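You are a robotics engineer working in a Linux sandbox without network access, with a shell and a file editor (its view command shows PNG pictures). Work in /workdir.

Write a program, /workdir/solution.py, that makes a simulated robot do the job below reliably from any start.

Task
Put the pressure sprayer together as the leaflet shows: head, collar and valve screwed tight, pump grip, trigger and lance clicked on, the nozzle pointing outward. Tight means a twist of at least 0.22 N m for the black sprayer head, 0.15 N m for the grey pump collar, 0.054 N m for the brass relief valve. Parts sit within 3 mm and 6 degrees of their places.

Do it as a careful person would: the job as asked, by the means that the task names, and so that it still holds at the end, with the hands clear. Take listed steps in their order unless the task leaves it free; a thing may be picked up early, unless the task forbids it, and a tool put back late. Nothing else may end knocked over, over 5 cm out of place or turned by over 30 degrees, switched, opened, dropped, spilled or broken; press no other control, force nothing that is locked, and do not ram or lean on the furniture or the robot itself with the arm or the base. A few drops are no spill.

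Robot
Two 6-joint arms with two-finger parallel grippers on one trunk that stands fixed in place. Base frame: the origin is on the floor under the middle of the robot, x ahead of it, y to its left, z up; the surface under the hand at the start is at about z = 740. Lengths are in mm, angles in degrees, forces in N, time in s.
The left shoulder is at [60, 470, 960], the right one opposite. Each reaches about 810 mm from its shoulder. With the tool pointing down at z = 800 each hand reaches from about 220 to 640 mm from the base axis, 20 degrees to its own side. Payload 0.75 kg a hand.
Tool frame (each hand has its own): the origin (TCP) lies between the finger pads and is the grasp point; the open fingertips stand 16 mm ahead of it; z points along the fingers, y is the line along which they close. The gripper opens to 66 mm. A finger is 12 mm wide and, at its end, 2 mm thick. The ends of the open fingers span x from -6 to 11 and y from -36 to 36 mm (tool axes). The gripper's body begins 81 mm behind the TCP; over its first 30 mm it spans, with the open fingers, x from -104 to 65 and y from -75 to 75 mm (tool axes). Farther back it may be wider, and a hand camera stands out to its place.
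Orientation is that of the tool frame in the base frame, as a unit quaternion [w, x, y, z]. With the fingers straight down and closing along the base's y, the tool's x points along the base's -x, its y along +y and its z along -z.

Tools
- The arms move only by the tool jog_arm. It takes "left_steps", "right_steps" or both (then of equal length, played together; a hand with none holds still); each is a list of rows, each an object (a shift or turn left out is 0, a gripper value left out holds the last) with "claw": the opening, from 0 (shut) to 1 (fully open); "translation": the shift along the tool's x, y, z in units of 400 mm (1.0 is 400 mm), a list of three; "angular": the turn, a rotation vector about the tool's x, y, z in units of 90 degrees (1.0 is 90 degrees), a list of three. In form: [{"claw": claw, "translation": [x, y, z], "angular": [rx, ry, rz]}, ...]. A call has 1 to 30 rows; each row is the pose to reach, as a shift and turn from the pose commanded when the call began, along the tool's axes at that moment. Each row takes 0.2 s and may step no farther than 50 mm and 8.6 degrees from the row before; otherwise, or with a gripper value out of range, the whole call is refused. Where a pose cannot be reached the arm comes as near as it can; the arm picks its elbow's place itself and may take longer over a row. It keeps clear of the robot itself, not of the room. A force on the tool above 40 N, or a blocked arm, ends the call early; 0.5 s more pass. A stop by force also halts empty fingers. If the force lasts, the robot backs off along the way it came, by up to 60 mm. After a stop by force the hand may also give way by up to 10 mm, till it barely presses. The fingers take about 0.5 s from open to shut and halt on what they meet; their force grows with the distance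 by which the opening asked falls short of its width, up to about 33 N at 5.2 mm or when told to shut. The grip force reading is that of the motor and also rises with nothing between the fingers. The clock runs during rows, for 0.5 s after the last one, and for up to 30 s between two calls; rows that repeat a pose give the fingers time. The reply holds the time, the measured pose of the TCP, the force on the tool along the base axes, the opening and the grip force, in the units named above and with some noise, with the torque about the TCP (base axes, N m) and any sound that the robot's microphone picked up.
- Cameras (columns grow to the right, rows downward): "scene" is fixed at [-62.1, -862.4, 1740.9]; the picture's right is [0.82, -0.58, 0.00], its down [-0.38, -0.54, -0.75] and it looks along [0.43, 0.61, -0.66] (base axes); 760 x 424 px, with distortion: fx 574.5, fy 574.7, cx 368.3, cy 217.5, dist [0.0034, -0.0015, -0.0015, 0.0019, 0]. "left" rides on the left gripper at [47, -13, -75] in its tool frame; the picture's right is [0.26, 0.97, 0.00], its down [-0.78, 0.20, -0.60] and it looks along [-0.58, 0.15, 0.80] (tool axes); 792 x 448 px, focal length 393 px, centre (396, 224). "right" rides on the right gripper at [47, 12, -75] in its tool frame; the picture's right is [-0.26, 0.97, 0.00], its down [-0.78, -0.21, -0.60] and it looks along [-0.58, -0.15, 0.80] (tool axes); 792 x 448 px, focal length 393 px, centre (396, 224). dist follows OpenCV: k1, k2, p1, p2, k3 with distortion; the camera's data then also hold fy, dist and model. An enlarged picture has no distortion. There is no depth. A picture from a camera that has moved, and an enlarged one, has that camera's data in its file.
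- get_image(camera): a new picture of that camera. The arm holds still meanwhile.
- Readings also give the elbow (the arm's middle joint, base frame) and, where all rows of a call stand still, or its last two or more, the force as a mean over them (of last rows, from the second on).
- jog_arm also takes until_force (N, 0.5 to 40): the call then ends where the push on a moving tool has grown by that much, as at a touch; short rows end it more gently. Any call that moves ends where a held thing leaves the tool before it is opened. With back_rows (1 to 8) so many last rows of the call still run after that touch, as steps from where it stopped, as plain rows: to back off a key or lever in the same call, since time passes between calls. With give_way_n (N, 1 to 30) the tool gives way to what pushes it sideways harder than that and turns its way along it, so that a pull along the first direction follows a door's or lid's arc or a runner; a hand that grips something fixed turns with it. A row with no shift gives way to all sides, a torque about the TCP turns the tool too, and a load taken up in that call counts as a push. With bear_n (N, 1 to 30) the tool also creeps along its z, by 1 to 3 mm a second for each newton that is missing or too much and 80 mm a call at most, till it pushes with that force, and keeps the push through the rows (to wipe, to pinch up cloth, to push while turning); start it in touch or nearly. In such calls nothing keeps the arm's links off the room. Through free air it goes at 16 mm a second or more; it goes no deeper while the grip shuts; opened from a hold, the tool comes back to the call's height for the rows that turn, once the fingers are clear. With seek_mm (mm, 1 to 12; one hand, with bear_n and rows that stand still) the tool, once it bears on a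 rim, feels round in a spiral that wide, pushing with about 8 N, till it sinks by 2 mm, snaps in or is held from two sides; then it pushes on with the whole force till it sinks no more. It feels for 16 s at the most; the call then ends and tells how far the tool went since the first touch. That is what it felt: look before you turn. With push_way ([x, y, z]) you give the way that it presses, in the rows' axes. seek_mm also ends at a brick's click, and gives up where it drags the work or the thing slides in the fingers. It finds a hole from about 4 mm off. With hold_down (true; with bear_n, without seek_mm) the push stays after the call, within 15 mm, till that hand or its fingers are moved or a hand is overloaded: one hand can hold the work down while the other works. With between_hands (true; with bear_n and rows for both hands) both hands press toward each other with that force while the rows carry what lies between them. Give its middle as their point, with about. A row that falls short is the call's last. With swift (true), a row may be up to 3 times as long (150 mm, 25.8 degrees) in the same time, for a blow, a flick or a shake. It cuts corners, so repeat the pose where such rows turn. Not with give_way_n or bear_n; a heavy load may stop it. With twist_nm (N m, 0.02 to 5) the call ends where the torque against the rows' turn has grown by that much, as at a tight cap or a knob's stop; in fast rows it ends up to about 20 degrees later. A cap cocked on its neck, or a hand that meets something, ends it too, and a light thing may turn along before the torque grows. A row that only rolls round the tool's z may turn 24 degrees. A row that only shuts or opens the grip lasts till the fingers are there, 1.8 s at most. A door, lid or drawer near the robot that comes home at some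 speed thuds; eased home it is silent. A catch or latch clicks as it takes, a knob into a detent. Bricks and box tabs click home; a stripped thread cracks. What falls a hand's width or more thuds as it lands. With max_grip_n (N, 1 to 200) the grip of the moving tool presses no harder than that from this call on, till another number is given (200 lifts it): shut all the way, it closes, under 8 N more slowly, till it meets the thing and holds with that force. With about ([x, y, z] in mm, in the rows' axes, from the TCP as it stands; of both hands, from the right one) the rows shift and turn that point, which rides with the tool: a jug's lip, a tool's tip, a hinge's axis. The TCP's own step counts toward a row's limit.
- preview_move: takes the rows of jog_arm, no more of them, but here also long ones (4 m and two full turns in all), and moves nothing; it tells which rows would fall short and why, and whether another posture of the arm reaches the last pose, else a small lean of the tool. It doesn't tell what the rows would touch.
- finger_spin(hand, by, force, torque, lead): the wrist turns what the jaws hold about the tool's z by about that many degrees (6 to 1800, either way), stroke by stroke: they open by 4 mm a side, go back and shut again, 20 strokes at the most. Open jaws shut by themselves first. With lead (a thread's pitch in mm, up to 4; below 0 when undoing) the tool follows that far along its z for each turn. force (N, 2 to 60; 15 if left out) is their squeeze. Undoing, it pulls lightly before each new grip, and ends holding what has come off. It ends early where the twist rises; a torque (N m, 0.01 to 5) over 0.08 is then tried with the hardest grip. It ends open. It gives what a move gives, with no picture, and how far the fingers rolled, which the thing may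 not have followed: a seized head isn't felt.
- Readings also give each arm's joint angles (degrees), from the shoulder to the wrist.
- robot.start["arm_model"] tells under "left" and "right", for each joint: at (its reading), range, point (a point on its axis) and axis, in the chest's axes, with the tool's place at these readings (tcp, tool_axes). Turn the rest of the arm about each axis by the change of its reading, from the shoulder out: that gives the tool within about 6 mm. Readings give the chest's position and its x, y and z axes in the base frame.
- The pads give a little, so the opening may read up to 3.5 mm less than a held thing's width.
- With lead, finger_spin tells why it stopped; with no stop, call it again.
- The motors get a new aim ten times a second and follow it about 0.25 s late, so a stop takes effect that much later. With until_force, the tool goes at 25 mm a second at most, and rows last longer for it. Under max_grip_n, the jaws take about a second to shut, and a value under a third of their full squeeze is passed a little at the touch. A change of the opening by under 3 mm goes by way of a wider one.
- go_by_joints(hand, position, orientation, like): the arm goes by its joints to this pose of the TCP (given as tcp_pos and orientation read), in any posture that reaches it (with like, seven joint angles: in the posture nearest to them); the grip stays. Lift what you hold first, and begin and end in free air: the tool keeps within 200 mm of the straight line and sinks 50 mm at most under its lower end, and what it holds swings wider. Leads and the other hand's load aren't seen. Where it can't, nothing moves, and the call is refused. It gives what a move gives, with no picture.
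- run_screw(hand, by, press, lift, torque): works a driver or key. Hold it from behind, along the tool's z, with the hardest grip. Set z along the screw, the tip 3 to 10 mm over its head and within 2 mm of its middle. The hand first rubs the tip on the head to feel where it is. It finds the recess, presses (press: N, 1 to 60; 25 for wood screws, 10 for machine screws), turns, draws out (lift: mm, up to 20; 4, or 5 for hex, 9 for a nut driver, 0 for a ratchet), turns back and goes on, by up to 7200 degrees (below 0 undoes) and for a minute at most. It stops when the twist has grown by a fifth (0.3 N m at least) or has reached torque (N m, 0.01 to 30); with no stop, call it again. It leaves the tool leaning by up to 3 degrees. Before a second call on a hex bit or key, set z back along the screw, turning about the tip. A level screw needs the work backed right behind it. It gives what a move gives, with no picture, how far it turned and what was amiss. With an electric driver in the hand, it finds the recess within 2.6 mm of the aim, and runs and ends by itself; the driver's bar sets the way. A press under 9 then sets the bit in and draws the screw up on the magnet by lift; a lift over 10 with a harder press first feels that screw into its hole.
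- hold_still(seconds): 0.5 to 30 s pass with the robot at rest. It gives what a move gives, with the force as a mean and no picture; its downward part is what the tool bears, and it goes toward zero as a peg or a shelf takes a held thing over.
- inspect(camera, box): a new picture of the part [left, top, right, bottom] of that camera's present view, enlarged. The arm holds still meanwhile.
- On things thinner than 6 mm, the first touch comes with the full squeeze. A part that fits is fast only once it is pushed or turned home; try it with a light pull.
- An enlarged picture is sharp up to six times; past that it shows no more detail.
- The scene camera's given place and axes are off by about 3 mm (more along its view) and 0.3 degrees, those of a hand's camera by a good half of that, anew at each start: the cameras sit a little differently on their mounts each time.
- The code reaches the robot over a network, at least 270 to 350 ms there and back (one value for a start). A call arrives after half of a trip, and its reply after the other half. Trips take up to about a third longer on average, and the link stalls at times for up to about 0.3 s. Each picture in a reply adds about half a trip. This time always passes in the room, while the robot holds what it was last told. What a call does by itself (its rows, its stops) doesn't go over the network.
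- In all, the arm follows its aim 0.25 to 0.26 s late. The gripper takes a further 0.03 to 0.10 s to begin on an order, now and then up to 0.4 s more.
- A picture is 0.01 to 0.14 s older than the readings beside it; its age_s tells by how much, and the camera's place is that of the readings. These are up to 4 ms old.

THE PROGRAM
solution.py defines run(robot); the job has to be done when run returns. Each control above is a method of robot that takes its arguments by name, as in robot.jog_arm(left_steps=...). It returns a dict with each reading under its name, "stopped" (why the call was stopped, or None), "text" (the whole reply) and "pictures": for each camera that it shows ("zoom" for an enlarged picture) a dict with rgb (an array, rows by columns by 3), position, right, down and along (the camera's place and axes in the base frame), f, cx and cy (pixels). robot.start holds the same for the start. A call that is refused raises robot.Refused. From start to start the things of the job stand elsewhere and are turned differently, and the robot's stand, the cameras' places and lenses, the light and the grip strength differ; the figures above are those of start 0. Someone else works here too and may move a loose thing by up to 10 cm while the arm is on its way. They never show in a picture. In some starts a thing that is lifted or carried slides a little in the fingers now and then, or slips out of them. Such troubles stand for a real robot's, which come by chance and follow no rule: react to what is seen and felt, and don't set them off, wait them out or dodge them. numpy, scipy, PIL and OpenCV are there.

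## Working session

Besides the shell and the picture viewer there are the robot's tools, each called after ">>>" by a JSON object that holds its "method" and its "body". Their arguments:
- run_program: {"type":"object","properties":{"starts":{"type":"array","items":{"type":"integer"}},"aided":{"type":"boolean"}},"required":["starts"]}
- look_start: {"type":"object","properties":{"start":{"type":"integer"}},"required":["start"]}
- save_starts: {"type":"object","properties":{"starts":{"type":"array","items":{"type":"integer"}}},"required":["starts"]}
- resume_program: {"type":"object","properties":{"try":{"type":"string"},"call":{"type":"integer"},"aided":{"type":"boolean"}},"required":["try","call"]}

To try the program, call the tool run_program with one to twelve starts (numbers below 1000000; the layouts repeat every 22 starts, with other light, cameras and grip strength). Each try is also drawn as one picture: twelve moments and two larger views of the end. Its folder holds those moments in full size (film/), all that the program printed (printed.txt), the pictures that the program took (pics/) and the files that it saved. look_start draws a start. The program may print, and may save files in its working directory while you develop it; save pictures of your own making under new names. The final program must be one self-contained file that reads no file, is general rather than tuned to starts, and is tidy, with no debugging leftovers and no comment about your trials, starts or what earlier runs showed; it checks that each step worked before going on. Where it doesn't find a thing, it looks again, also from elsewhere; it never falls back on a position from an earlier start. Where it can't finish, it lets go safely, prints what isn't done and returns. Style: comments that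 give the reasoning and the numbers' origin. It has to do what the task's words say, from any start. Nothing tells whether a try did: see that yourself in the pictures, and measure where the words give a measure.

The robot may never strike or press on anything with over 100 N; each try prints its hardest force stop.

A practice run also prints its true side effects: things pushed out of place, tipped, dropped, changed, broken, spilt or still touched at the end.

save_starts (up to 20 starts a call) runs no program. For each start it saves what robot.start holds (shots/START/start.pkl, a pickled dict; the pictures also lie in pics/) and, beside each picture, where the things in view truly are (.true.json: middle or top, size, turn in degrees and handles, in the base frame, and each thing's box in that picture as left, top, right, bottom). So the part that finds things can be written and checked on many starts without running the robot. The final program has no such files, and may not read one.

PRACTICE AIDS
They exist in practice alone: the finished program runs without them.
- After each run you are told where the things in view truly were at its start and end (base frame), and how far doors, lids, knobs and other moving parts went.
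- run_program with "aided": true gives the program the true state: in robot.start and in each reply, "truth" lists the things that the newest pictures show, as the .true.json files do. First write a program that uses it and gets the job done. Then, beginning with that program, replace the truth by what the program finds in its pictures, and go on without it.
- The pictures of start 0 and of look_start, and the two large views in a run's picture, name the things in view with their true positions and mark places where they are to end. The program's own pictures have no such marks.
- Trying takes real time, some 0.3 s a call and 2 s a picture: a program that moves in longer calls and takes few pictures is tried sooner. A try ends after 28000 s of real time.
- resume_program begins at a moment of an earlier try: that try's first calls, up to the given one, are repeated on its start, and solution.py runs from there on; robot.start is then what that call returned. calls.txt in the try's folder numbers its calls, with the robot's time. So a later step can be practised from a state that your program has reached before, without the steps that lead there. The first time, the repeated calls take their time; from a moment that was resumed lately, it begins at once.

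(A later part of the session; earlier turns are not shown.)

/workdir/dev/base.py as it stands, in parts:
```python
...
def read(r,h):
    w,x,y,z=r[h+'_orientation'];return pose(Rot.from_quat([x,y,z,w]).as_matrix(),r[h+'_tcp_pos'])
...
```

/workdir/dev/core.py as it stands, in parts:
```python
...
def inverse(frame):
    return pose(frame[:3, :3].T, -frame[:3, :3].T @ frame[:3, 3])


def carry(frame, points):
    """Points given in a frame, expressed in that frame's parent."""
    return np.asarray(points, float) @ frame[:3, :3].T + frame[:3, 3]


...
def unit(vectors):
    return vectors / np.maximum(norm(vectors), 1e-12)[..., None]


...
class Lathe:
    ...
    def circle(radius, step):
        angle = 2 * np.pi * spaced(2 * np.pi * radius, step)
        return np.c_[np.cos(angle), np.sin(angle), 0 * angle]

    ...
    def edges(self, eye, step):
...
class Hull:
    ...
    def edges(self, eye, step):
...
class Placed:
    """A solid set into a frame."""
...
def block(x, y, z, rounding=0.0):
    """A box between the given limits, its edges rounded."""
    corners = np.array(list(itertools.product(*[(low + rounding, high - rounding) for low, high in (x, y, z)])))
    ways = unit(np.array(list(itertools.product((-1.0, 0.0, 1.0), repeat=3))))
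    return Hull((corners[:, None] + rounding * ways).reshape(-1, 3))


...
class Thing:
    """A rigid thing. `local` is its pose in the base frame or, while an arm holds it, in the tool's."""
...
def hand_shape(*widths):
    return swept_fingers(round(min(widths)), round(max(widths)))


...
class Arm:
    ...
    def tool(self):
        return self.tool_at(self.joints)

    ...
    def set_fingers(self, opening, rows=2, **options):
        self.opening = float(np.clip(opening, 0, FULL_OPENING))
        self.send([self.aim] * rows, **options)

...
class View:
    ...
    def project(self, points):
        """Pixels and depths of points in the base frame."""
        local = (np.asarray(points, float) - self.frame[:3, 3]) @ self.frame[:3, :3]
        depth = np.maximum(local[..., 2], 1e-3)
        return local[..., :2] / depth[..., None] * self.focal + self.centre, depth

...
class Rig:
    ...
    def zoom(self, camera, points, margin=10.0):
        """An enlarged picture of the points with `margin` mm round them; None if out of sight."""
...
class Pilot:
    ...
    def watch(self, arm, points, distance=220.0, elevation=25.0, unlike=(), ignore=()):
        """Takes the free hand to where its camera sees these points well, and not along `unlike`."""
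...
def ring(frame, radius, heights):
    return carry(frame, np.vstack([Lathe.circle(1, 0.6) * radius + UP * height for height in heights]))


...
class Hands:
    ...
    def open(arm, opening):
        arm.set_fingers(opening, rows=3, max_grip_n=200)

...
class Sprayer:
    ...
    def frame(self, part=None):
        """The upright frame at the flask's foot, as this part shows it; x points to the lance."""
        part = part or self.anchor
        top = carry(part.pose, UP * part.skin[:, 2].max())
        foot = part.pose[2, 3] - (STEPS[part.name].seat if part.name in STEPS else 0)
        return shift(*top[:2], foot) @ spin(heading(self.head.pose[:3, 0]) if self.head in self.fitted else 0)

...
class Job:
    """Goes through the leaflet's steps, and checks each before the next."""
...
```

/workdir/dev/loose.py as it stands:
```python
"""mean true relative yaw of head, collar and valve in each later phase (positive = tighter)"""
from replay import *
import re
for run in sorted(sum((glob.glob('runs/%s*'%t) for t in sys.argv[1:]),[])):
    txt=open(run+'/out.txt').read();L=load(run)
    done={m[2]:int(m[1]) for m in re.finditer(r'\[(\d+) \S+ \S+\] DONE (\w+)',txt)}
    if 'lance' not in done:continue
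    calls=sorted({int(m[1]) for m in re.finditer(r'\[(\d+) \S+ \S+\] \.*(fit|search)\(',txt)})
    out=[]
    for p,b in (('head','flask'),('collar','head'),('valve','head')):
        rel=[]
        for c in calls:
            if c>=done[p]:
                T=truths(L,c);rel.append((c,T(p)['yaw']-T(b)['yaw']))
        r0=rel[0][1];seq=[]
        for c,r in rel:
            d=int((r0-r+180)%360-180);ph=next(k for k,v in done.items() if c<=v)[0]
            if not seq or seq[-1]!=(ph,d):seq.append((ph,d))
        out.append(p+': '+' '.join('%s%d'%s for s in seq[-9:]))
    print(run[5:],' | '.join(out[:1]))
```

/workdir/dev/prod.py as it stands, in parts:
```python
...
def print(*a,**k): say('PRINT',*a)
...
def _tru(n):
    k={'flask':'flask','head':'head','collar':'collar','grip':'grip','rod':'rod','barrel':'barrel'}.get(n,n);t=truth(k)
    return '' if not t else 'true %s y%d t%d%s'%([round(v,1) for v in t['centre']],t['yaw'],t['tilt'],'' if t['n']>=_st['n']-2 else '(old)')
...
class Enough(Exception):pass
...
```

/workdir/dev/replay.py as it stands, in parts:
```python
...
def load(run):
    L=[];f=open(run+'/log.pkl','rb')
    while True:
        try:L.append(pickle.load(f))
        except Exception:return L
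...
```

View /workdir/runs/044_start170/film.png

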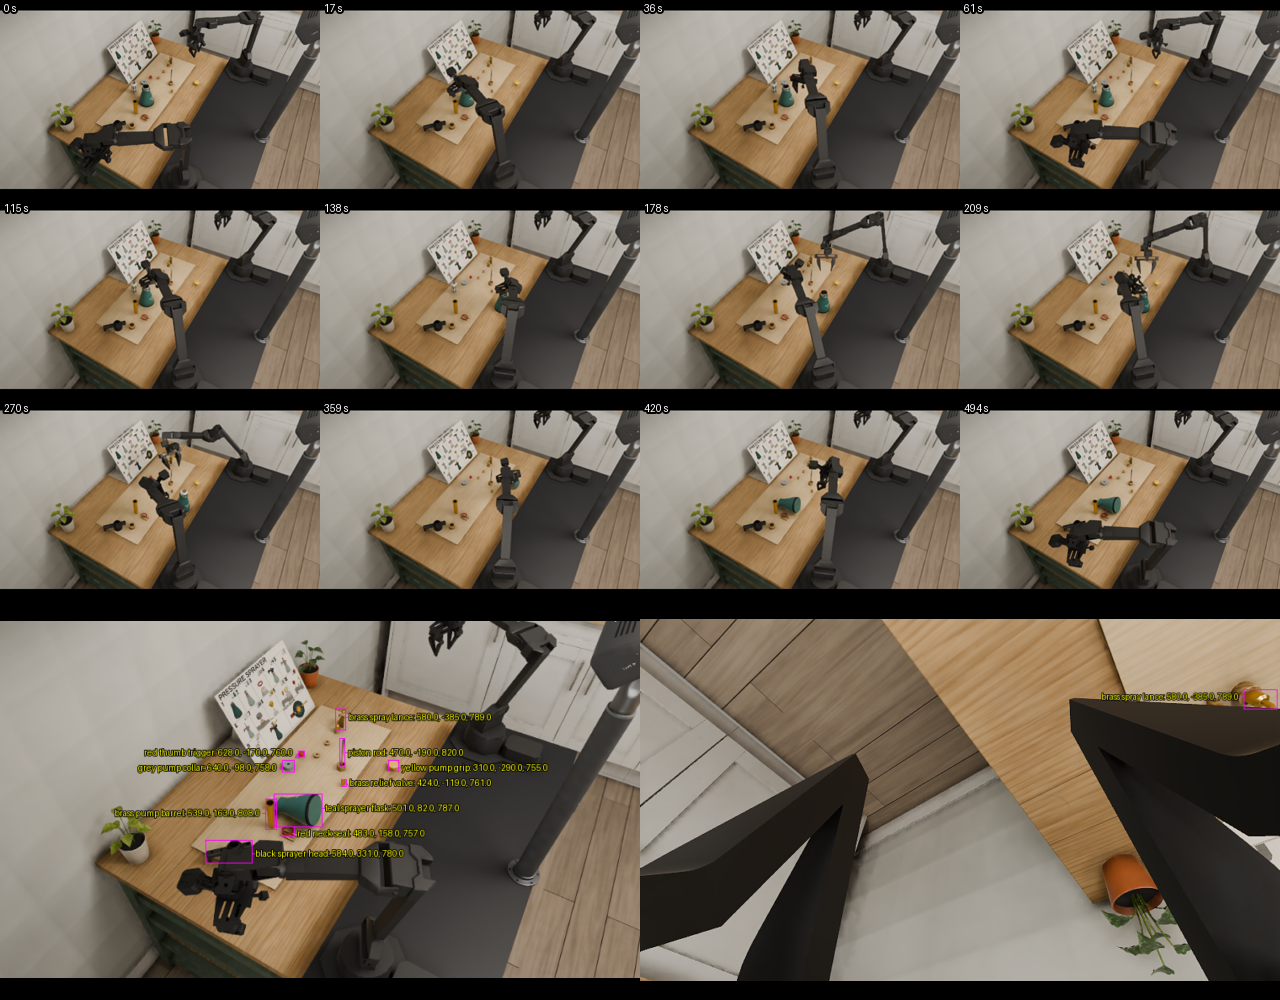

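```bash
cd /workdir && cat > /tmp/a.py <<'EOF'
from replay import *
L=load('runs/044_start170')
for i in range(164,180):
    n,k,r=L[i]
    h=[t for t in r.get('truth') or [] if 'flask' in t['name']]
    print(i,n,len(k.get('left_steps',[])),r.get('left_tcp_pos'),r.get('left_joint angles'),r.get('left_grip_width'),h and (h[0]['centre'],h[0]['tilt']),r['text'].partition('heard')[2][:20])
EOF
./py /tmp/a.py; cat dev/t_lying.py; ls /tmp/*.py | head -50; grep -h "left the tool" runs/0{38,39,40,44}*/out.txt runs/041*/printed.txt | grep -v "!!\|<" | cut -c1-100; grep -c "left the tool" runs/0{37,38,39,40,44}*/out.txt | grep -v ":0"
```

```text
164 jog_arm 2 [289.0, -44.5, 857.6] [75.5, 53.2, 0.0, 48.1, -28.1, 84.3, -75.9] 58.5 ([303.0, -39.0, 815.0], 0) 
165 jog_arm 3 [289.3, -44.7, 857.8] [75.5, 53.2, 0.0, 48.0, -28.2, 84.3, -75.9] 53.7 ([302.0, -37.0, 815.0], 0) 
166 jog_arm 7 [288.3, -46.0, 894.7] [75.6, 51.9, 0.0, 43.3, -27.7, 89.6, -79.3] 53.7 ([300.0, -38.0, 852.0], 0) 
167 inspect 0 None None None ([300.0, -39.0, 852.0], 0) 
168 hold_still 0 [289.0, -47.6, 902.5] [75.5, 51.3, 0.0, 42.9, -27.6, 89.7, -79.3] 53.7 ([301.0, -41.0, 859.0], 1) 
169 jog_arm 2 [287.8, -48.0, 900.6] [75.5, 51.3, 0.0, 43.2, -27.1, 89.5, -79.4] 53.7 ([299.0, -41.0, 858.0], 1) 
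170 jog_arm 6 [288.1, -46.6, 940.8] [75.5, 51.6, 0.0, 34.9, -27.6, 97.1, -83.1] 53.7 ([299.0, -39.0, 898.0], 1) 
171 go_by_joints 0 [287.1, -47.2, 936.9] [75.5, 51.7, 0.0, 35.4, -27.2, 96.7, -83.3] 53.7 ([298.0, -40.0, 894.0], 1) 
172 jog_arm 0 [287.1, -47.1, 936.7] [75.5, 51.7, 0.0, 35.4, -27.2, 96.7, -83.3] 53.7 ([298.0, -40.0, 894.0], 1) 
173 jog_arm 0 [287.1, -47.0, 936.5] [75.5, 51.7, 0.0, 35.4, -27.1, 96.7, -83.3] 53.7 ([298.0, -39.0, 893.0], 1) 
174 go_by_joints 0 [286.8, -47.3, 936.4] [75.5, 51.7, 0.0, 35.4, -27.1, 96.7, -83.3] 53.7 ([298.0, -39.0, 893.0], 1) 
175 inspect 0 None None None ([298.0, -39.0, 893.0], 1) 
176 jog_arm 30 [298.0, -129.3, 920.1] [63.8, 43.2, 0.0, 56.8, 19.4, 51.1, 2.7] 53.7 ([307.0, -156.0, 879.0], 46) 
177 jog_arm 30 [291.0, 31.6, 1091.9] [59.7, 23.5, 0.0, 51.7, 6.3, 95.8, -37.1] 0.0 ([501.0, 81.0, 787.0], 103) : thud, thud
178 jog_arm 30 [291.9, 31.3, 1092.9] [59.6, 23.5, 0.0, 51.6, 6.3, 95.8, -36.8] 0.0 ([501.0, 82.0, 787.0], 103) 
179 hold_still 0 [291.8, 31.4, 1092.8] [59.6, 23.5, 0.0, 51.6, 6.3, 95.8, -36.8] 0.0 ([501.0, 82.0, 787.0], 103) 
import sys;sys.argv=['x','l'+sys.argv[1]]+sys.argv[1:]
src=open('/workdir/dev/fake.py').read();exec(src[:src.index("if __name__")])
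rng=np.random.default_rng(int(sys.argv[2]))
for name in sys.argv[4:]:
  res=[]
  for k in range(int(sys.argv[3])):
    n=int(rng.integers(22));job=make(n);W=job.world;sp=job.sprayer;names=list(W.parts);p=W.parts[name]
    if name!='flask':
        sp.flask.local=shift(W.board.local[0,3]-260,rng.uniform(-80,60),740)
        for m in names[1:names.index(name)]:W.parts[m].local=sp.place(W.parts[m],STEPS[m].seat)@spin(rng.uniform(0,360));sp.add(W.parts[m])
    rests=p.rests(10);tilts=sorted({round(r[2,2],1) for r in rests}-{1.0});t=tilts[k%len(tilts)];rests=[r for r in rests if round(r[2,2],1)==t]
    spots=job.hands.free_spots(p,blend(p.pose,sp.flask.pose,rng.uniform(0,1))[:3,3]+np.r_[rng.normal(0,60,2),0]);p.local=shift(*spots[0])@rests[rng.integers(len(rests))]
    d='%s t%.0f h%.0f'%(p.centre[:2].round(),angle_between(p.pose[:3,2],UP),heading(p.pose[:3,2]));say('CASE',name,n,d);t0=time.process_time();n0=_st['t']
    try:job.stand_flask() if name=='flask' else job.bring(p);res.append('ok%d(%.0f)'%(angle_between([0,(1-t*t)**.5,t],UP),time.process_time()-t0))
    except Trouble as e:res.append('\n   FAIL %d %s %s (%.0f)\n'%(n,d,e,time.process_time()-t0))
  builtins.print(name,*res,flush=True)
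/tmp/a.py
/tmp/c.py
/tmp/e.py
/tmp/e1.py
/tmp/e2.py
/tmp/e3.py
/tmp/e4.py
/tmp/l17.py
/tmp/m.py
/tmp/t.py
/tmp/unused.py
/tmp/x.py
[618 p1723 1025s] PRINT valve: the right arm was stopped in row 17 (right hand): the held thing left
[178 p660 331s] PRINT seal: the left arm was stopped in row 9 (left hand): the held thing left the t
[644 p1777 1143s] PRINT valve: the right arm was stopped in row 11 (right hand): the held thing left
[262 p857 420s] PRINT seal: the right arm was stopped in row 4 (right hand): the held thing left the
[205 p575 360s] PRINT head: the left arm was stopped in row 9 (left hand): the held thing left the t
[133 p449 251s] PRINT seal: the left arm was stopped in row 9 (left hand): the held thing left the t
[178 p609 367s] PRINT flask: the left arm was stopped in row 1 (left hand): the held thing left the 
flask: the left arm was stopped in row 6 (left hand): the held thing left the tool; the commanded po
runs/037_start53/out.txt:2
runs/038_start70/out.txt:3
runs/038_start71/out.txt:3
runs/038_start73/out.txt:3
runs/038_start76/out.txt:2
runs/039_start94/out.txt:3
runs/044_start170/out.txt:6
```

```bash
cd /workdir && grep "PRINT" runs/044*/out.txt | grep -v "156\|start170\|put together" | cut -c1-170; grep -h -B1 -A0 "PRINT" runs/044_start15[0135]/out.txt runs/044_start161/out.txt| grep -v "PRINT\|^--\|DONE" | cut -c1-200; for r in runs/044*; do echo -n "$r "; sed -n '/DONE trigger/,$p' $r/out.txt | grep -o "tighten() -> [-0-9.]*\|turn_sprayer([0-9]*" | tr '\n' ' '; echo; done; ./py dev/loose.py 044
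```

```text
runs/044_start150/out.txt:[842 p1886 1474s] PRINT trigger: the trigger is not seen in its place
runs/044_start151/out.txt:[1086 p2467 1848s] PRINT lance: the sprayer is not where it stood
runs/044_start153/out.txt:[903 p1933 1630s] PRINT trigger: the trigger is not seen in its place
runs/044_start153/out.txt:[1062 p2422 1949s] PRINT lance: the lance is not seen in its place
runs/044_start155/out.txt:[888 p1831 1493s] PRINT trigger: the trigger is not seen in its place
runs/044_start158/out.txt:[870 p1898 1506s] PRINT trigger: the trigger is not seen in its place
runs/044_start161/out.txt:[952 p2128 1666s] PRINT trigger: the trigger is not home
runs/044_start161/out.txt:[983 p2218 1722s] PRINT trigger: the trigger is not seen in its place
runs/044_start161/out.txt:[1077 p2475 1924s] PRINT lance: the lance is not home
[842 p1886 1474s] look_at(trigger [L,R]) -> False off[ 0.6  1.5 -0.2] tilt1.0 yaw-74 true [339.0, 15.0, 924.0] y-39 t0 
[1086 p2467 1848s] ...!! locate([R,L]) Trouble the sprayer is not where it stood
[903 p1933 1630s] look_at(trigger [L,R]) -> False off[ 0.5 -0.7  0.3] tilt0.9 yaw-135 true [351.0, 53.0, 926.0] y-14 t4 
[1062 p2422 1949s] look_at(lance [L,R]) -> False off[ 5.9 -4.8 -0.4] tilt1.1 yaw-5 true [290.0, 9.0, 945.0] y-79 t0 cpu4
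[888 p1831 1493s] look_at(trigger [L,R]) -> False off[-1.4  2.1 -0.2] tilt0.3 yaw-44 true [288.0, -43.0, 924.0] y-36 t0 
[952 p2128 1666s] look_at(trigger [L,R]) -> True off[0.4 0.9 1.4] tilt1.8 yaw-30 true [325.0, -62.0, 925.0] y42 t0 
[983 p2218 1722s] look_at(trigger [L,R]) -> False off[-0.5  5.  -0.9] tilt2.4 yaw-29 true [319.0, -69.0, 924.0] y37 t0 
[1077 p2475 1924s] look_at(lance [L,R]) -> True off[ 2.3  2.1 -0.8] tilt2.4 yaw1 true [243.0, 42.0, 945.0] y114 t0 
runs/044_start150 tighten() -> 0.41 turn_sprayer(200 
runs/044_start151 tighten() -> 0.48 turn_sprayer(140 
runs/044_start152 tighten() -> 0.51 
runs/044_start153 tighten() -> 0.46 turn_sprayer(220 
runs/044_start155 tighten() -> 0.47 turn_sprayer(160 
runs/044_start156 
runs/044_start158 tighten() -> 0.39 
runs/044_start159 tighten() -> 0.49 turn_sprayer(160 
runs/044_start161 tighten() -> 0.46 
runs/044_start165 tighten() -> 0.45 
runs/044_start166 tighten() -> 0.47 
runs/044_start170 
044_start150 head: v0 v1 v0 v1 v0 v1 t1 l1 l2
044_start151 head: v1 v0 v1 v0 v1 t1 t0 l0 l1
044_start152 head: v1 v0 v1 v0 t0 t1 l1 l0 l1
044_start153 head: v1 v0 v1 v0 v1 t1 t0 t1 l1
044_start155 head: v1 v0 v1 v0 t0 t1 t0 l0 l1
044_start158 head: c1 c2 g2 v2 v3 v2 t2 l2 l3
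044_start159 head: v0 t0 t1 t0 t1 l1 l2 l1 l2
044_start161 head: v0 v1 v0 t0 t1 t0 t1 l1 l0
044_start165 head: v2 v1 v2 v1 v2 v1 t1 l1 l2
044_start166 head: c1 g1 v1 v0 v1 v0 t0 t1 l1
```

```bash
cd /workdir && ./py dev/mont.py 4 384 runs/044_start150/shot_0842* runs/044_start153/shot_0903* runs/044_start155/shot_0888* runs/044_start158/shot_0870* runs/044_start161/shot_0983* runs/044_start153/shot_1062* runs/044_start151/shot_10{7[5-9],8[0-6]}* 2>&1 | tail -1; ls runs/044_start151/shot_10[78]*; grep -A12 "turn_sprayer" runs/044_start151/out.txt | cut -c1-200 | head -30; grep -B6 "PRINT trigger" runs/044_start15[05]/out.txt | cut -c1-200
```

```text
runs/044_start151/shot_1076_314.jpg
runs/044_start151/shot_1076_315.jpg
runs/044_start151/shot_1076_316.jpg
runs/044_start151/shot_1076_317.jpg
runs/044_start151/shot_1081_318.jpg
runs/044_start151/shot_1081_319.jpg
runs/044_start151/shot_1081_320.jpg
runs/044_start151/shot_1081_321.jpg
runs/044_start151/shot_1081_322.jpg
runs/044_start151/shot_1081_323.jpg
[1068 p2410 1782s] .turn_sprayer(140)
[1071 p2431 1819s] ..settle(R) -> 0.32  
[1072 p2432 1821s] ..settle(R) -> 5.04  
[1073 p2433 1823s] ..settle(R) -> 1.05  
[1074 p2435 1825s] ..watch(L 300 20 ignore=[collar,flask,strainer,seal,head,barrel,rod,collar,grip,valve,trigger]) ->  az-81 el22 d301 
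[1076 p2436 1825s] ....fit() -> [head] head q0.66 d[ 0.9 -1.   0.2] r[ 0.  -0.  -0.1] rl 
[1076 p2436 1825s] ...locate([R,L]) ->  [298.7   1.8 740.2] y64 true [303.0, 1.0, 815.0] y-30 t0 true [295.0, -15.0, 907.0] y64 t0 
[1076 p2437 1825s] ...fit() -> [collar,head] collar q0.72 d[ 0.3 -0.2 -0.3] r[-0.4  0.   0. ] head q0.67 d[-0.   0.1 -0.1] r[ 0. -0. -0.] rl 
[1076 p2437 1825s] ..look() -> 0.00 true [303.0, 1.0, 937.0] y117 t0 
[1076 p2437 1825s] ..settle(R) -> 1.20  
[1079 p2450 1836s] ..strokes(142.84) ->  M0.01 
[1081 p2452 1836s] ....fit() ->  head q0.25 d[ 0.8 -4.5  0.2] r[-0. -0. -3.] rl 
[1081 p2455 1836s] ....search(head) -> False head q0.41 d[-1.  -3.6  0.1] r[-0.  -0.  -5.8] rl cpu3
runs/044_start150/out.txt-[833 p1858 1461s] click(R)
runs/044_start150/out.txt-[833 p1858 1461s] .lower(R 2) ->  off[0.8 0.4 2.4] tilt1.0 yaw-74 
runs/044_start150/out.txt-[834 p1863 1464s]   < jog_arm  heard: snap
runs/044_start150/out.txt-[837 p1875 1469s] .release(R relax=False)
runs/044_start150/out.txt-[842 p1886 1474s] .search(trigger) -> False trigger q0.18 d[-0.6  1.1 -0.4] r[-0.6  0.1  0. ] lr 
runs/044_start150/out.txt-[842 p1886 1474s] look_at(trigger [L,R]) -> False off[ 0.6  1.5 -0.2] tilt1.0 yaw-74 true [339.0, 15.0, 924.0] y-39 t0 
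runs/044_start150/out.txt:[842 p1886 1474s] PRINT trigger: the trigger is not seen in its place
--
runs/044_start155/out.txt-[878 p1799 1478s] click(R)
runs/044_start155/out.txt-[880 p1806 1482s] .lower(R 2) ->  off[ 0.7 -0.8  3.7] tilt0.4 yaw-45 
runs/044_start155/out.txt-[881 p1809 1484s]   < jog_arm  heard: snap
runs/044_start155/out.txt-[884 p1820 1489s] .release(R relax=False)
runs/044_start155/out.txt-[888 p1831 1493s] .search(trigger) -> False trigger q0.18 d[ 2.9  0.6 -1.1] r[-0.1  0.3  0. ] lr 
runs/044_start155/out.txt-[888 p1831 1493s] look_at(trigger [L,R]) -> False off[-1.4  2.1 -0.2] tilt0.3 yaw-44 true [288.0, -43.0, 924.0] y-36 t0 
runs/044_start155/out.txt:[888 p1831 1493s] PRINT trigger: the trigger is not seen in its place
```

View /workdir/v/m.png

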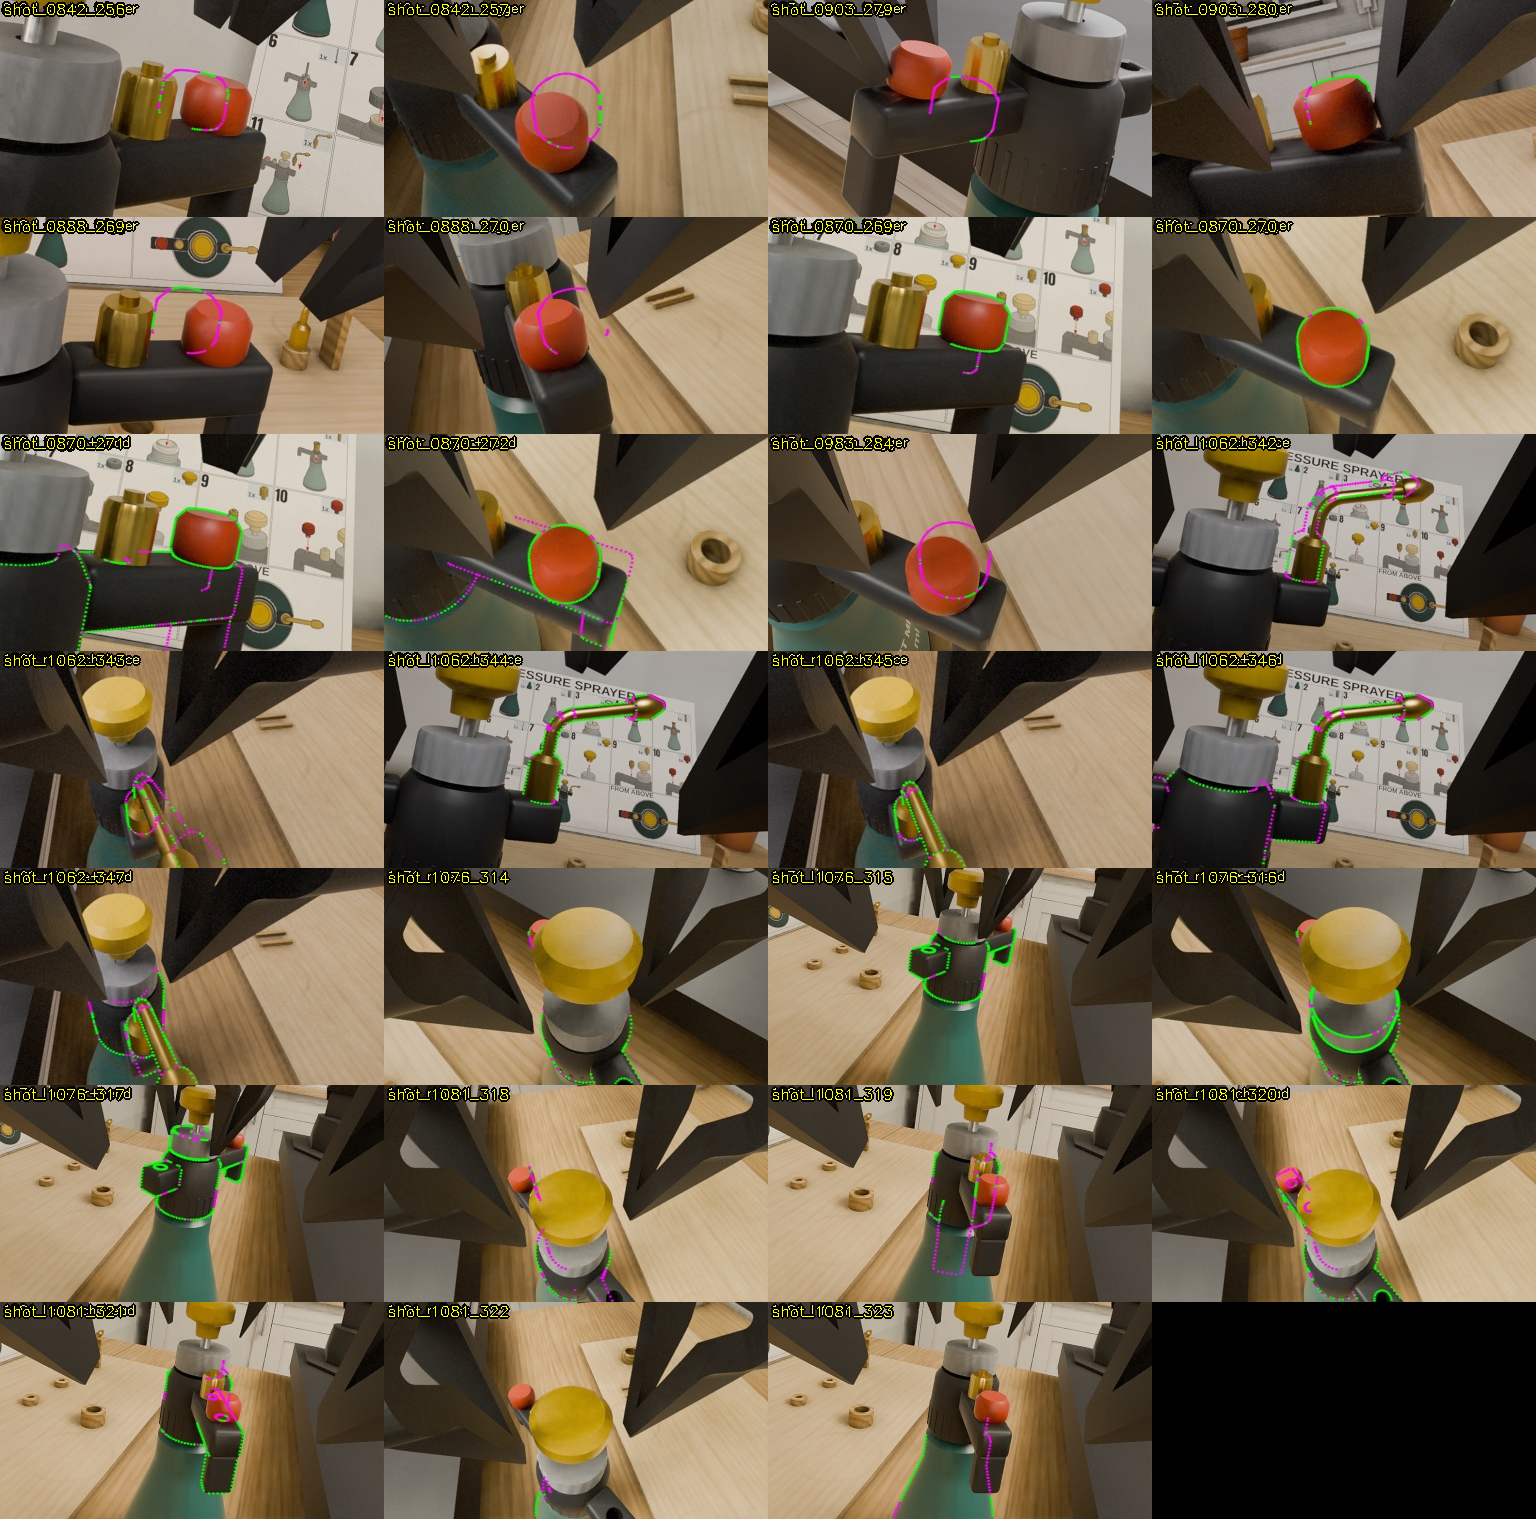

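```bash
cd /workdir && cat > dev/tilt.py <<'EOF'
"""largest true tilt of the standing flask in each phase"""
from replay import *
import re
for run in sorted(sum((glob.glob('runs/%s*'%t) for t in sys.argv[1:]),[])):
    txt=open(run+'/out.txt').read();L=load(run)
    done={m[2]:int(m[1]) for m in re.finditer(r'\[(\d+) \S+ \S+\] DONE (\w+)',txt)};out={}
    for c,(n,k,r) in enumerate(L):
        for t in r.get('truth') or []:
            if ('flask' in t['name'] or 'head' in t['name'] and c>done.get('head',1e9)) and c>done.get('flask',1e9) and t['tilt']>=2:
                ph=next((k for k,v in done.items() if c<=v),'end')
                if t['tilt']>out.get(ph,(0,0))[0]:out[ph]=(t['tilt'],c)
    print(run[5:],out)
EOF
./py dev/tilt.py 039 040 044; sed -n '/DONE valve/,/PRINT/p' runs/044_start153/out.txt | cut -c1-170 | grep -v "fit()\|settle"
```

```text
039_start100 {}
039_start101 {}
039_start102 {}
039_start103 {}
039_start105 {'valve': (3, 823)}
039_start107 {}
039_start109 {}
039_start90 {'valve': (3, 1165)}
039_start94 {}
039_start96 {}
039_start97 {}
039_start99 {}
040_start110 {}
040_start111 {}
040_start112 {}
040_start114 {}
040_start115 {}
040_start117 {}
040_start121 {}
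040_start126 {}
040_start128 {}
040_start129 {}
040_start130 {}
040_start131 {}
044_start150 {}
044_start151 {}
044_start152 {'valve': (2, 776)}
044_start153 {}
044_start155 {}
044_start156 {}
044_start158 {}
044_start159 {}
044_start161 {}
044_start165 {}
044_start166 {}
044_start170 {'end': (103, 177)}
[834 p1721 1478s] DONE valve 411s 238 calls cpu25
[834 p1721 1478s] CHECKPOINT trigger call 834
[834 p1745 1478s] .turn_sprayer(120)
[841 p1771 1518s] ..watch(R 300 20 ignore=[collar,flask,strainer,seal,head,barrel,rod,collar,grip,valve]) ->  az67 el23 d300 
[843 p1773 1518s] ...locate([L,R]) ->  [293.4  71.2 739.7] y-69 true [286.0, 71.0, 815.0] y32 t0 true [280.0, 88.0, 907.0] y-69 t0 
[843 p1773 1518s] ..look() -> 0.00 true [286.0, 71.0, 937.0] y132 t0 
[849 p1791 1533s] ..strokes(122.76) ->  M0.02 
[851 p1799 1533s] ....search(head) -> True head q0.55 d[ 1.5 -2.4 -0.6] r[-0.  -0.   1.9] lr cpu4
[851 p1799 1533s] ...locate([L,R]) ->  [291.7  73.  739.4] y-172 true [285.0, 73.0, 815.0] y-71 t0 true [303.0, 75.0, 907.0] y-172 t0 cpu4
[851 p1799 1533s] ..look() -> 0.00 true [285.0, 73.0, 937.0] y29 t0 cpu4
[860 p1818 1553s] ..strokes(19.97) ->  M0.08 
[862 p1824 1553s] ....search(head) -> True head q0.55 d[ 2.2 -1.4 -0.6] r[ 0.  -0.  -7.8] lr cpu4
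[862 p1824 1553s] ...locate([L,R]) ->  [289.3  76.7 739.4] y179 true [282.0, 76.0, 815.0] y-81 t0 true [300.0, 76.0, 907.0] y178 t0 cpu4
[862 p1824 1553s] ..look() -> 0.00 true [282.0, 76.0, 937.0] y19 t0 cpu4
[863 p1829 1561s] face(trigger) ->  y178 cpu32
[863 p1829 1561s] plans plan(r c4.0 h17 pitch40 roll0 yaw-135) plan(r c4.1 h17 pitch35 roll0 yaw-135) cpu1
[863 p1829 1561s] grasp(trigger)
[876 p1848 1583s] grasp -> plan(r c4.0 h17 pitch40 roll0 yaw-135) w19.9 q[  4.  69.  42.  51.  54. -88.] 
[877 p1850 1585s] hold_over(R)
[881 p1870 1603s] .watch(L 220 20 [trigger]) ->  az-143 el23 d222 
[883 p1874 1603s] .locate([L,R]) ->  [290.1  77.1 740.4] y179 true [282.0, 76.0, 815.0] y-81 t0 true [300.0, 76.0, 907.0] y178 t0 
[885 p1877 1603s] enter(R 182 head)
[888 p1881 1607s] .measure(R 182 head sides=2) ->  rel[3.3 1.6 8.6] tilt0.5 
[893 p1890 1613s] .measure(R 182 head) ->  rel[-0.5 -0.3 -4.3] tilt1.3 
[893 p1890 1613s] click(R)
[894 p1895 1616s] .lower(R 2) ->  off[-1.3 -2.1  0.9] tilt0.4 yaw-135 
[897 p1911 1622s]   < jog_arm  heard: snap
[899 p1920 1626s]   < jog_arm  heard: pop
[899 p1920 1626s] .release(R relax=False)
[903 p1933 1630s] .search(trigger) -> False trigger q0.33 d[-0.7  2.2 -2.5] r[ 0.1 -0.6  0. ] lr 
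[903 p1933 1630s] look_at(trigger [L,R]) -> False off[ 0.5 -0.7  0.3] tilt0.9 yaw-135 true [351.0, 53.0, 926.0] y-14 t4 
[903 p1933 1630s] PRINT trigger: the trigger is not seen in its place
```

```bash
cd /workdir && cat > dev/x_boss.py <<'EOF'

RESUME=('044_start156','head')
def _exp(job,part,**k):
    L,R=job.rig.arms.values();head=job.world.parts['head'];P=ring(head.pose,30,[40,70])
    job.pilot.watch(L,P,220,15,[unit(R.tool[:3,2])],[head])
    for w in (51,47,43,39):
        R.set_fingers(w) if w<51 else None
        v=job.rig.zoom('left',P,10);T=inverse(head.pose)@R.tool
        hand=Thing('hand',hand_shape(R.width)[0],turned=False);hand.local=R.tool;v.robot=Placed(block((0,1),(0,1),(0,1)),np.eye(4))
        im=np.ascontiguousarray(v.rgb[:,:,::-1])
        for t,c in ((head,(0,255,0)),(hand,(255,0,255))):
            for p in v.project(Placed(t.shape,t.pose).edges(v.frame[:3,3],1.5)[:,0])[0]:cv2.circle(im,(int(p[0]),int(p[1])),1,c,-1)
        cv2.imwrite('x%d.png'%w,im)
        say('X',w,R.width,'tip corners',carry(T,[(0,0,16),(10.5,0,16)]).round(1).tolist(),_tru('head'))
    raise Enough()
Job.do=_exp
def _run(robot):Job(robot).run()
EOF
./build dev/prod.py dev/x_boss.py
```

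```text
(no output)
```

>>> {"method": "resume_program", "body": {"try": "044_start156", "call": 173, "aided": true}}

```text
start 156: the program ran to its end; ended at 336 s after 7 calls; force stops 0; side effects: sp head is still touched; picture: runs/045_start156/film.png
truly, at the start (base frame, mm): teal sprayer flask middle [469.0, -71.0, 824.0], turned -17.0 degrees; white strainer tube middle [461.0, 357.0, 797.0], turned 133.0 degrees; red neck seal middle [470.0, 170.0, 759.0], turned -90.0 degrees; brass pump barrel middle [675.0, 143.0, 808.0], turned -137.0 degrees; piston rod middle [470.0, -190.0, 820.0], turned -90.0 degrees; black sprayer head middle [637.0, -30.0, 780.0], turned 22.0 degrees; grey pump collar middle [544.0, -200.0, 758.0], turned 162.0 degrees; yellow pump grip middle [493.0, -331.0, 764.0], turned 78.0 degrees; brass relief valve middle [377.0, -14.0, 752.0], turned 40.0 degrees; red thumb trigger middle [516.0, -407.0, 760.0], turned 115.0 degrees; brass spray lance middle [580.0, -385.0, 789.0], turned -90.0 degrees; sprayer kit board middle [560.0, -60.0, 776.0], turned -90.0 degrees
truly, at the end (base frame, mm): teal sprayer flask middle [291.0, 80.0, 815.0], turned 28.0 degrees; white strainer tube middle [291.0, 80.0, 853.0], turned 88.0 degrees; red neck seal middle [290.0, 80.0, 895.0], turned 120.0 degrees; brass pump barrel middle [675.0, 143.0, 808.0], turned -137.0 degrees; piston rod middle [470.0, -190.0, 820.0], turned -90.0 degrees; black sprayer head middle [645.0, -32.0, 780.0], turned 28.0 degrees; grey pump collar middle [544.0, -200.0, 758.0], turned 162.0 degrees; yellow pump grip middle [493.0, -331.0, 764.0], turned 78.0 degrees; brass relief valve middle [377.0, -14.0, 752.0], turned 40.0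 degrees; red thumb trigger middle [516.0, -407.0, 760.0], turned 115.0 degrees; brass spray lance middle [580.0, -385.0, 789.0], turned -90.0 degrees; sprayer kit board middle [560.0, -60.0, 776.0], turned -90.0 degrees; sprayer leaflet middle [837.0, -230.0, 873.0], turned -90.0 degrees; fern green pothos middle [847.0, 474.0, 838.0], turned 90.0 degrees; grey glazed pot middle [845.0, 470.0, 780.0], turned 90.0 degrees
```

```bash
cd /workdir && ./build; R=$(ls -d runs/045*); cut -c1-220 $R/out.txt; ./py dev/mont.py 2 760 $R/x51.png $R/x47.png $R/x43.png $R/x39.png
```

```text
[163 p282 331s] watch(L 220 15 [head]) ->  az-69 el12 d304 
[164 p284 331s] X 51 51.0 tip corners [[0.6, -1.4, 49.7], [7.4, -1.3, 57.7]] true [638.0, -30.0, 780.0] y22 t0
[166 p288 333s] X 47 50.2 tip corners [[0.7, -1.9, 50.5], [7.6, -1.9, 58.4]] true [639.0, -31.0, 780.0] y22 t0
[168 p294 334s] X 43 44.7 tip corners [[0.7, -1.9, 50.4], [7.6, -1.9, 58.4]] true [640.0, -31.0, 780.0] y21 t0
[169 p296 336s]   < jog_arm stopped in row 2 (right hand): the held thing left the tool; the commanded pose is now the measured one stopped in row 2 (right hand): the held thing left the tool; the commanded pose is now t
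[169 p296 336s] CRASH Traceback (most recent call last):
  File "solution.py", line 2939, in run
    try:_run(spy)
        ~~~~^^^^^
  File "solution.py", line 2959, in _run
    def _run(robot):Job(robot).run()
                    ~~~~~~~~~~~~~~^^
  File "solution.py", line 2935, in go
    for p in P[P.index(job.world.parts[RESUME[1]]):]:job.do(p)
                                                     ~~~~~~^^^
  File "solution.py", line 2949, in _exp
    R.set_fingers(w) if w<51 else None
    ~~~~~~~~~~~~~^^^
  File "solution.py", line 741, in set_fingers
    self.send([self.aim] * rows, **options)
    ~~~~~~~~~^^^^^^^^^^^^^^^^^^^^^^^^^^^^^^
  File "solution.py", line 668, in send
    raise Trouble(f"the {self.side} arm was {reply['stopped']}")
<run_path>.Trouble: the right arm was stopped in row 2 (right hand): the held thing left the tool; the commanded pose is now the measured one

[169 p296 336s] END cpu 2[ WARN:0@0.049] global loadsave.cpp:275 findDecoder imread_('runs/045_start156/x39.png'): can't open/read file: check file path/integrity
Traceback (most recent call last):
  File "/workdir/dev/mont.py", line 11, in <module>
    f=sys.argv[3:];mont(f,'/workdir/v/m.png',int(sys.argv[1]),int(sys.argv[2]),[x.split('/')[-1][:-4] for x in f])
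                   ~~~~^^^^^^^^^^^^^^^^^^^^^^^^^^^^^^^^^^^^^^^^^^^^^^^^^^^^^^^^^^^^^^^^^^^^^^^^^^^^^^^^^^^^^^^^^^^
  File "/workdir/dev/mont.py", line 5, in mont
    ims=[cv2.resize(i,(w,h),interpolation=cv2.INTER_AREA) for i in ims]
         ~~~~~~~~~~^^^^^^^^^^^^^^^^^^^^^^^^^^^^^^^^^^^^^^
cv2.error: OpenCV(4.12.0) /io/opencv/modules/imgproc/src/resize.cpp:4208: error: (-215:Assertion failed) !ssize.empty() in function 'resize'
```

View /workdir/v/m.png

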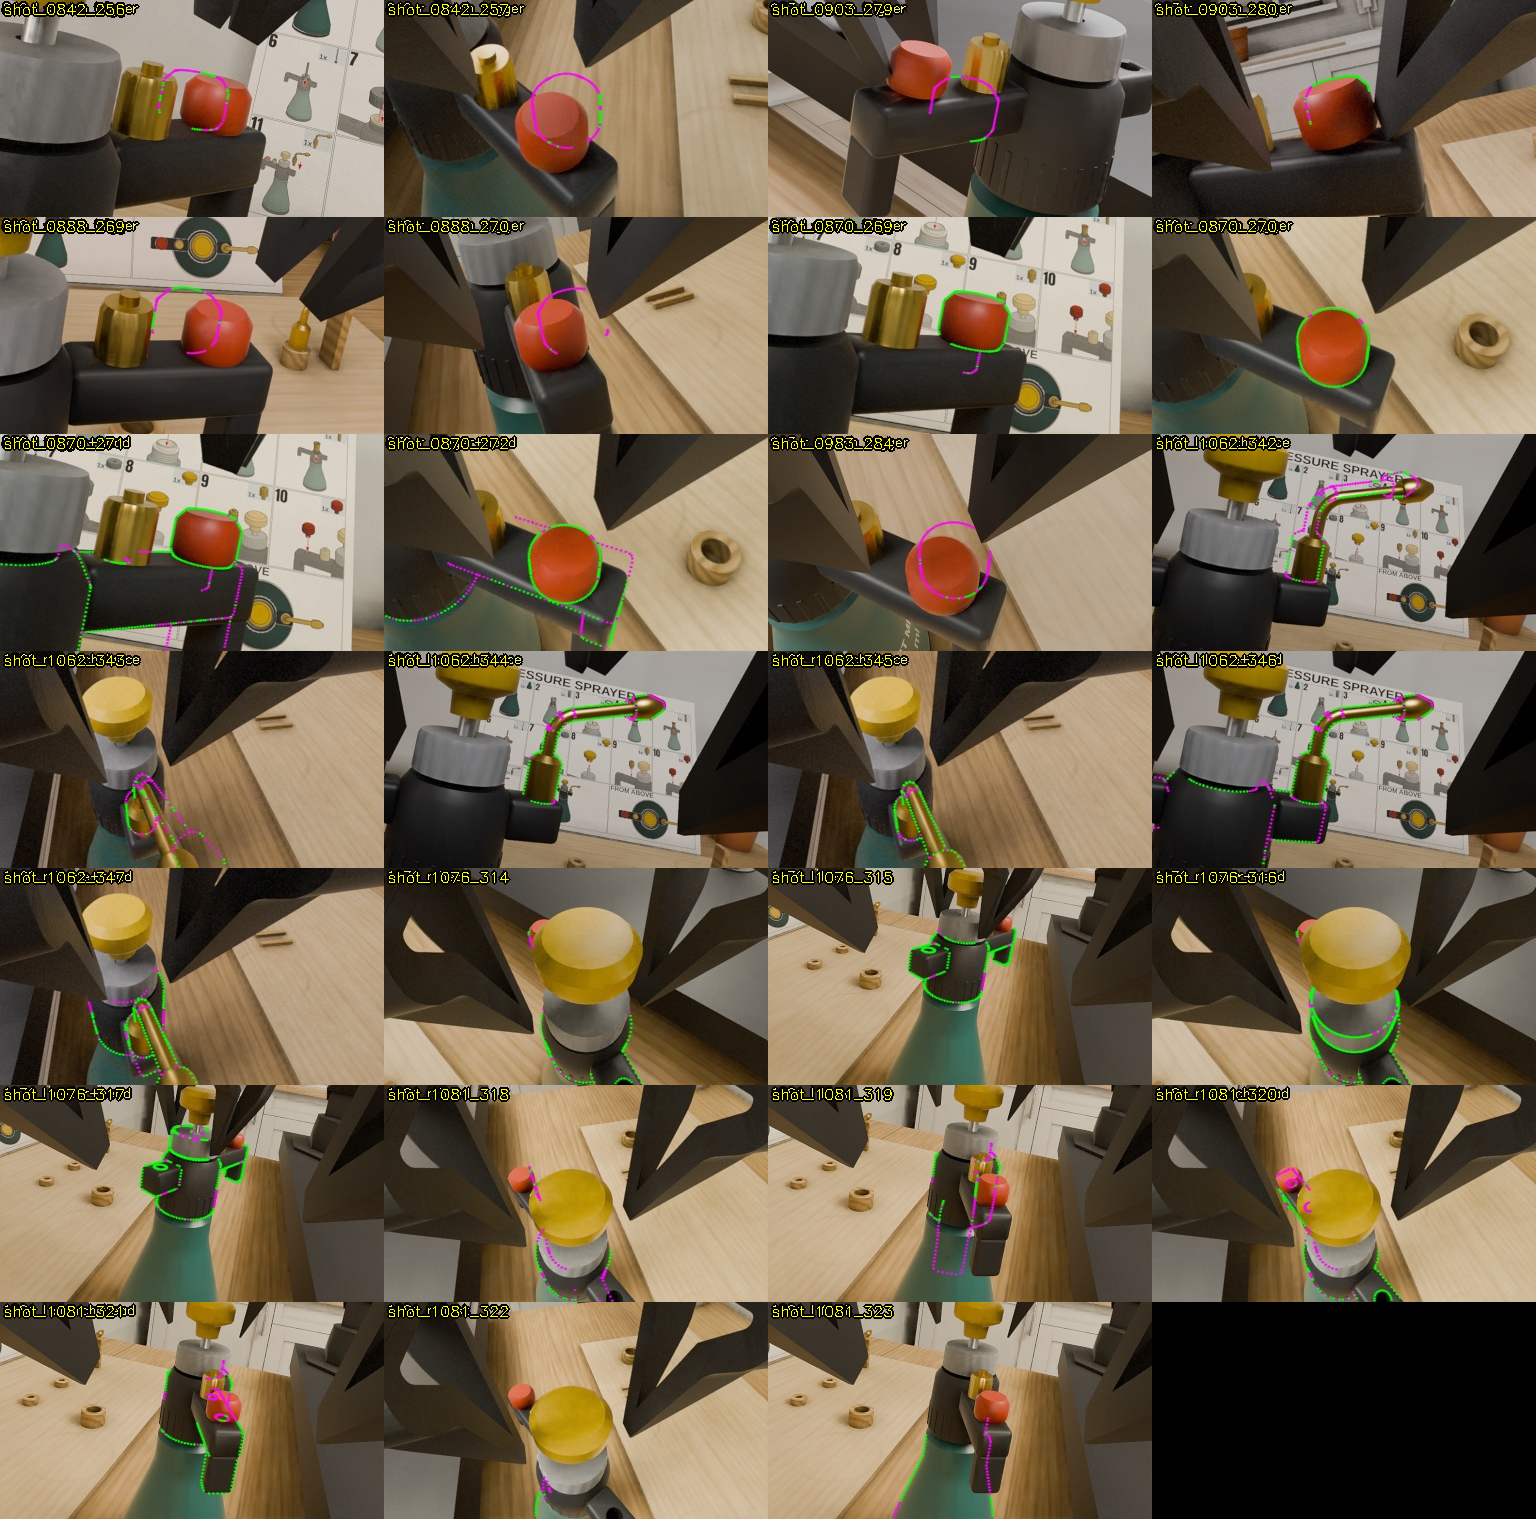

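```bash
cd /workdir && R=runs/045_start156; ./py dev/mont.py 2 760 $R/x51.png $R/x43.png
```

```text
(no output)
```

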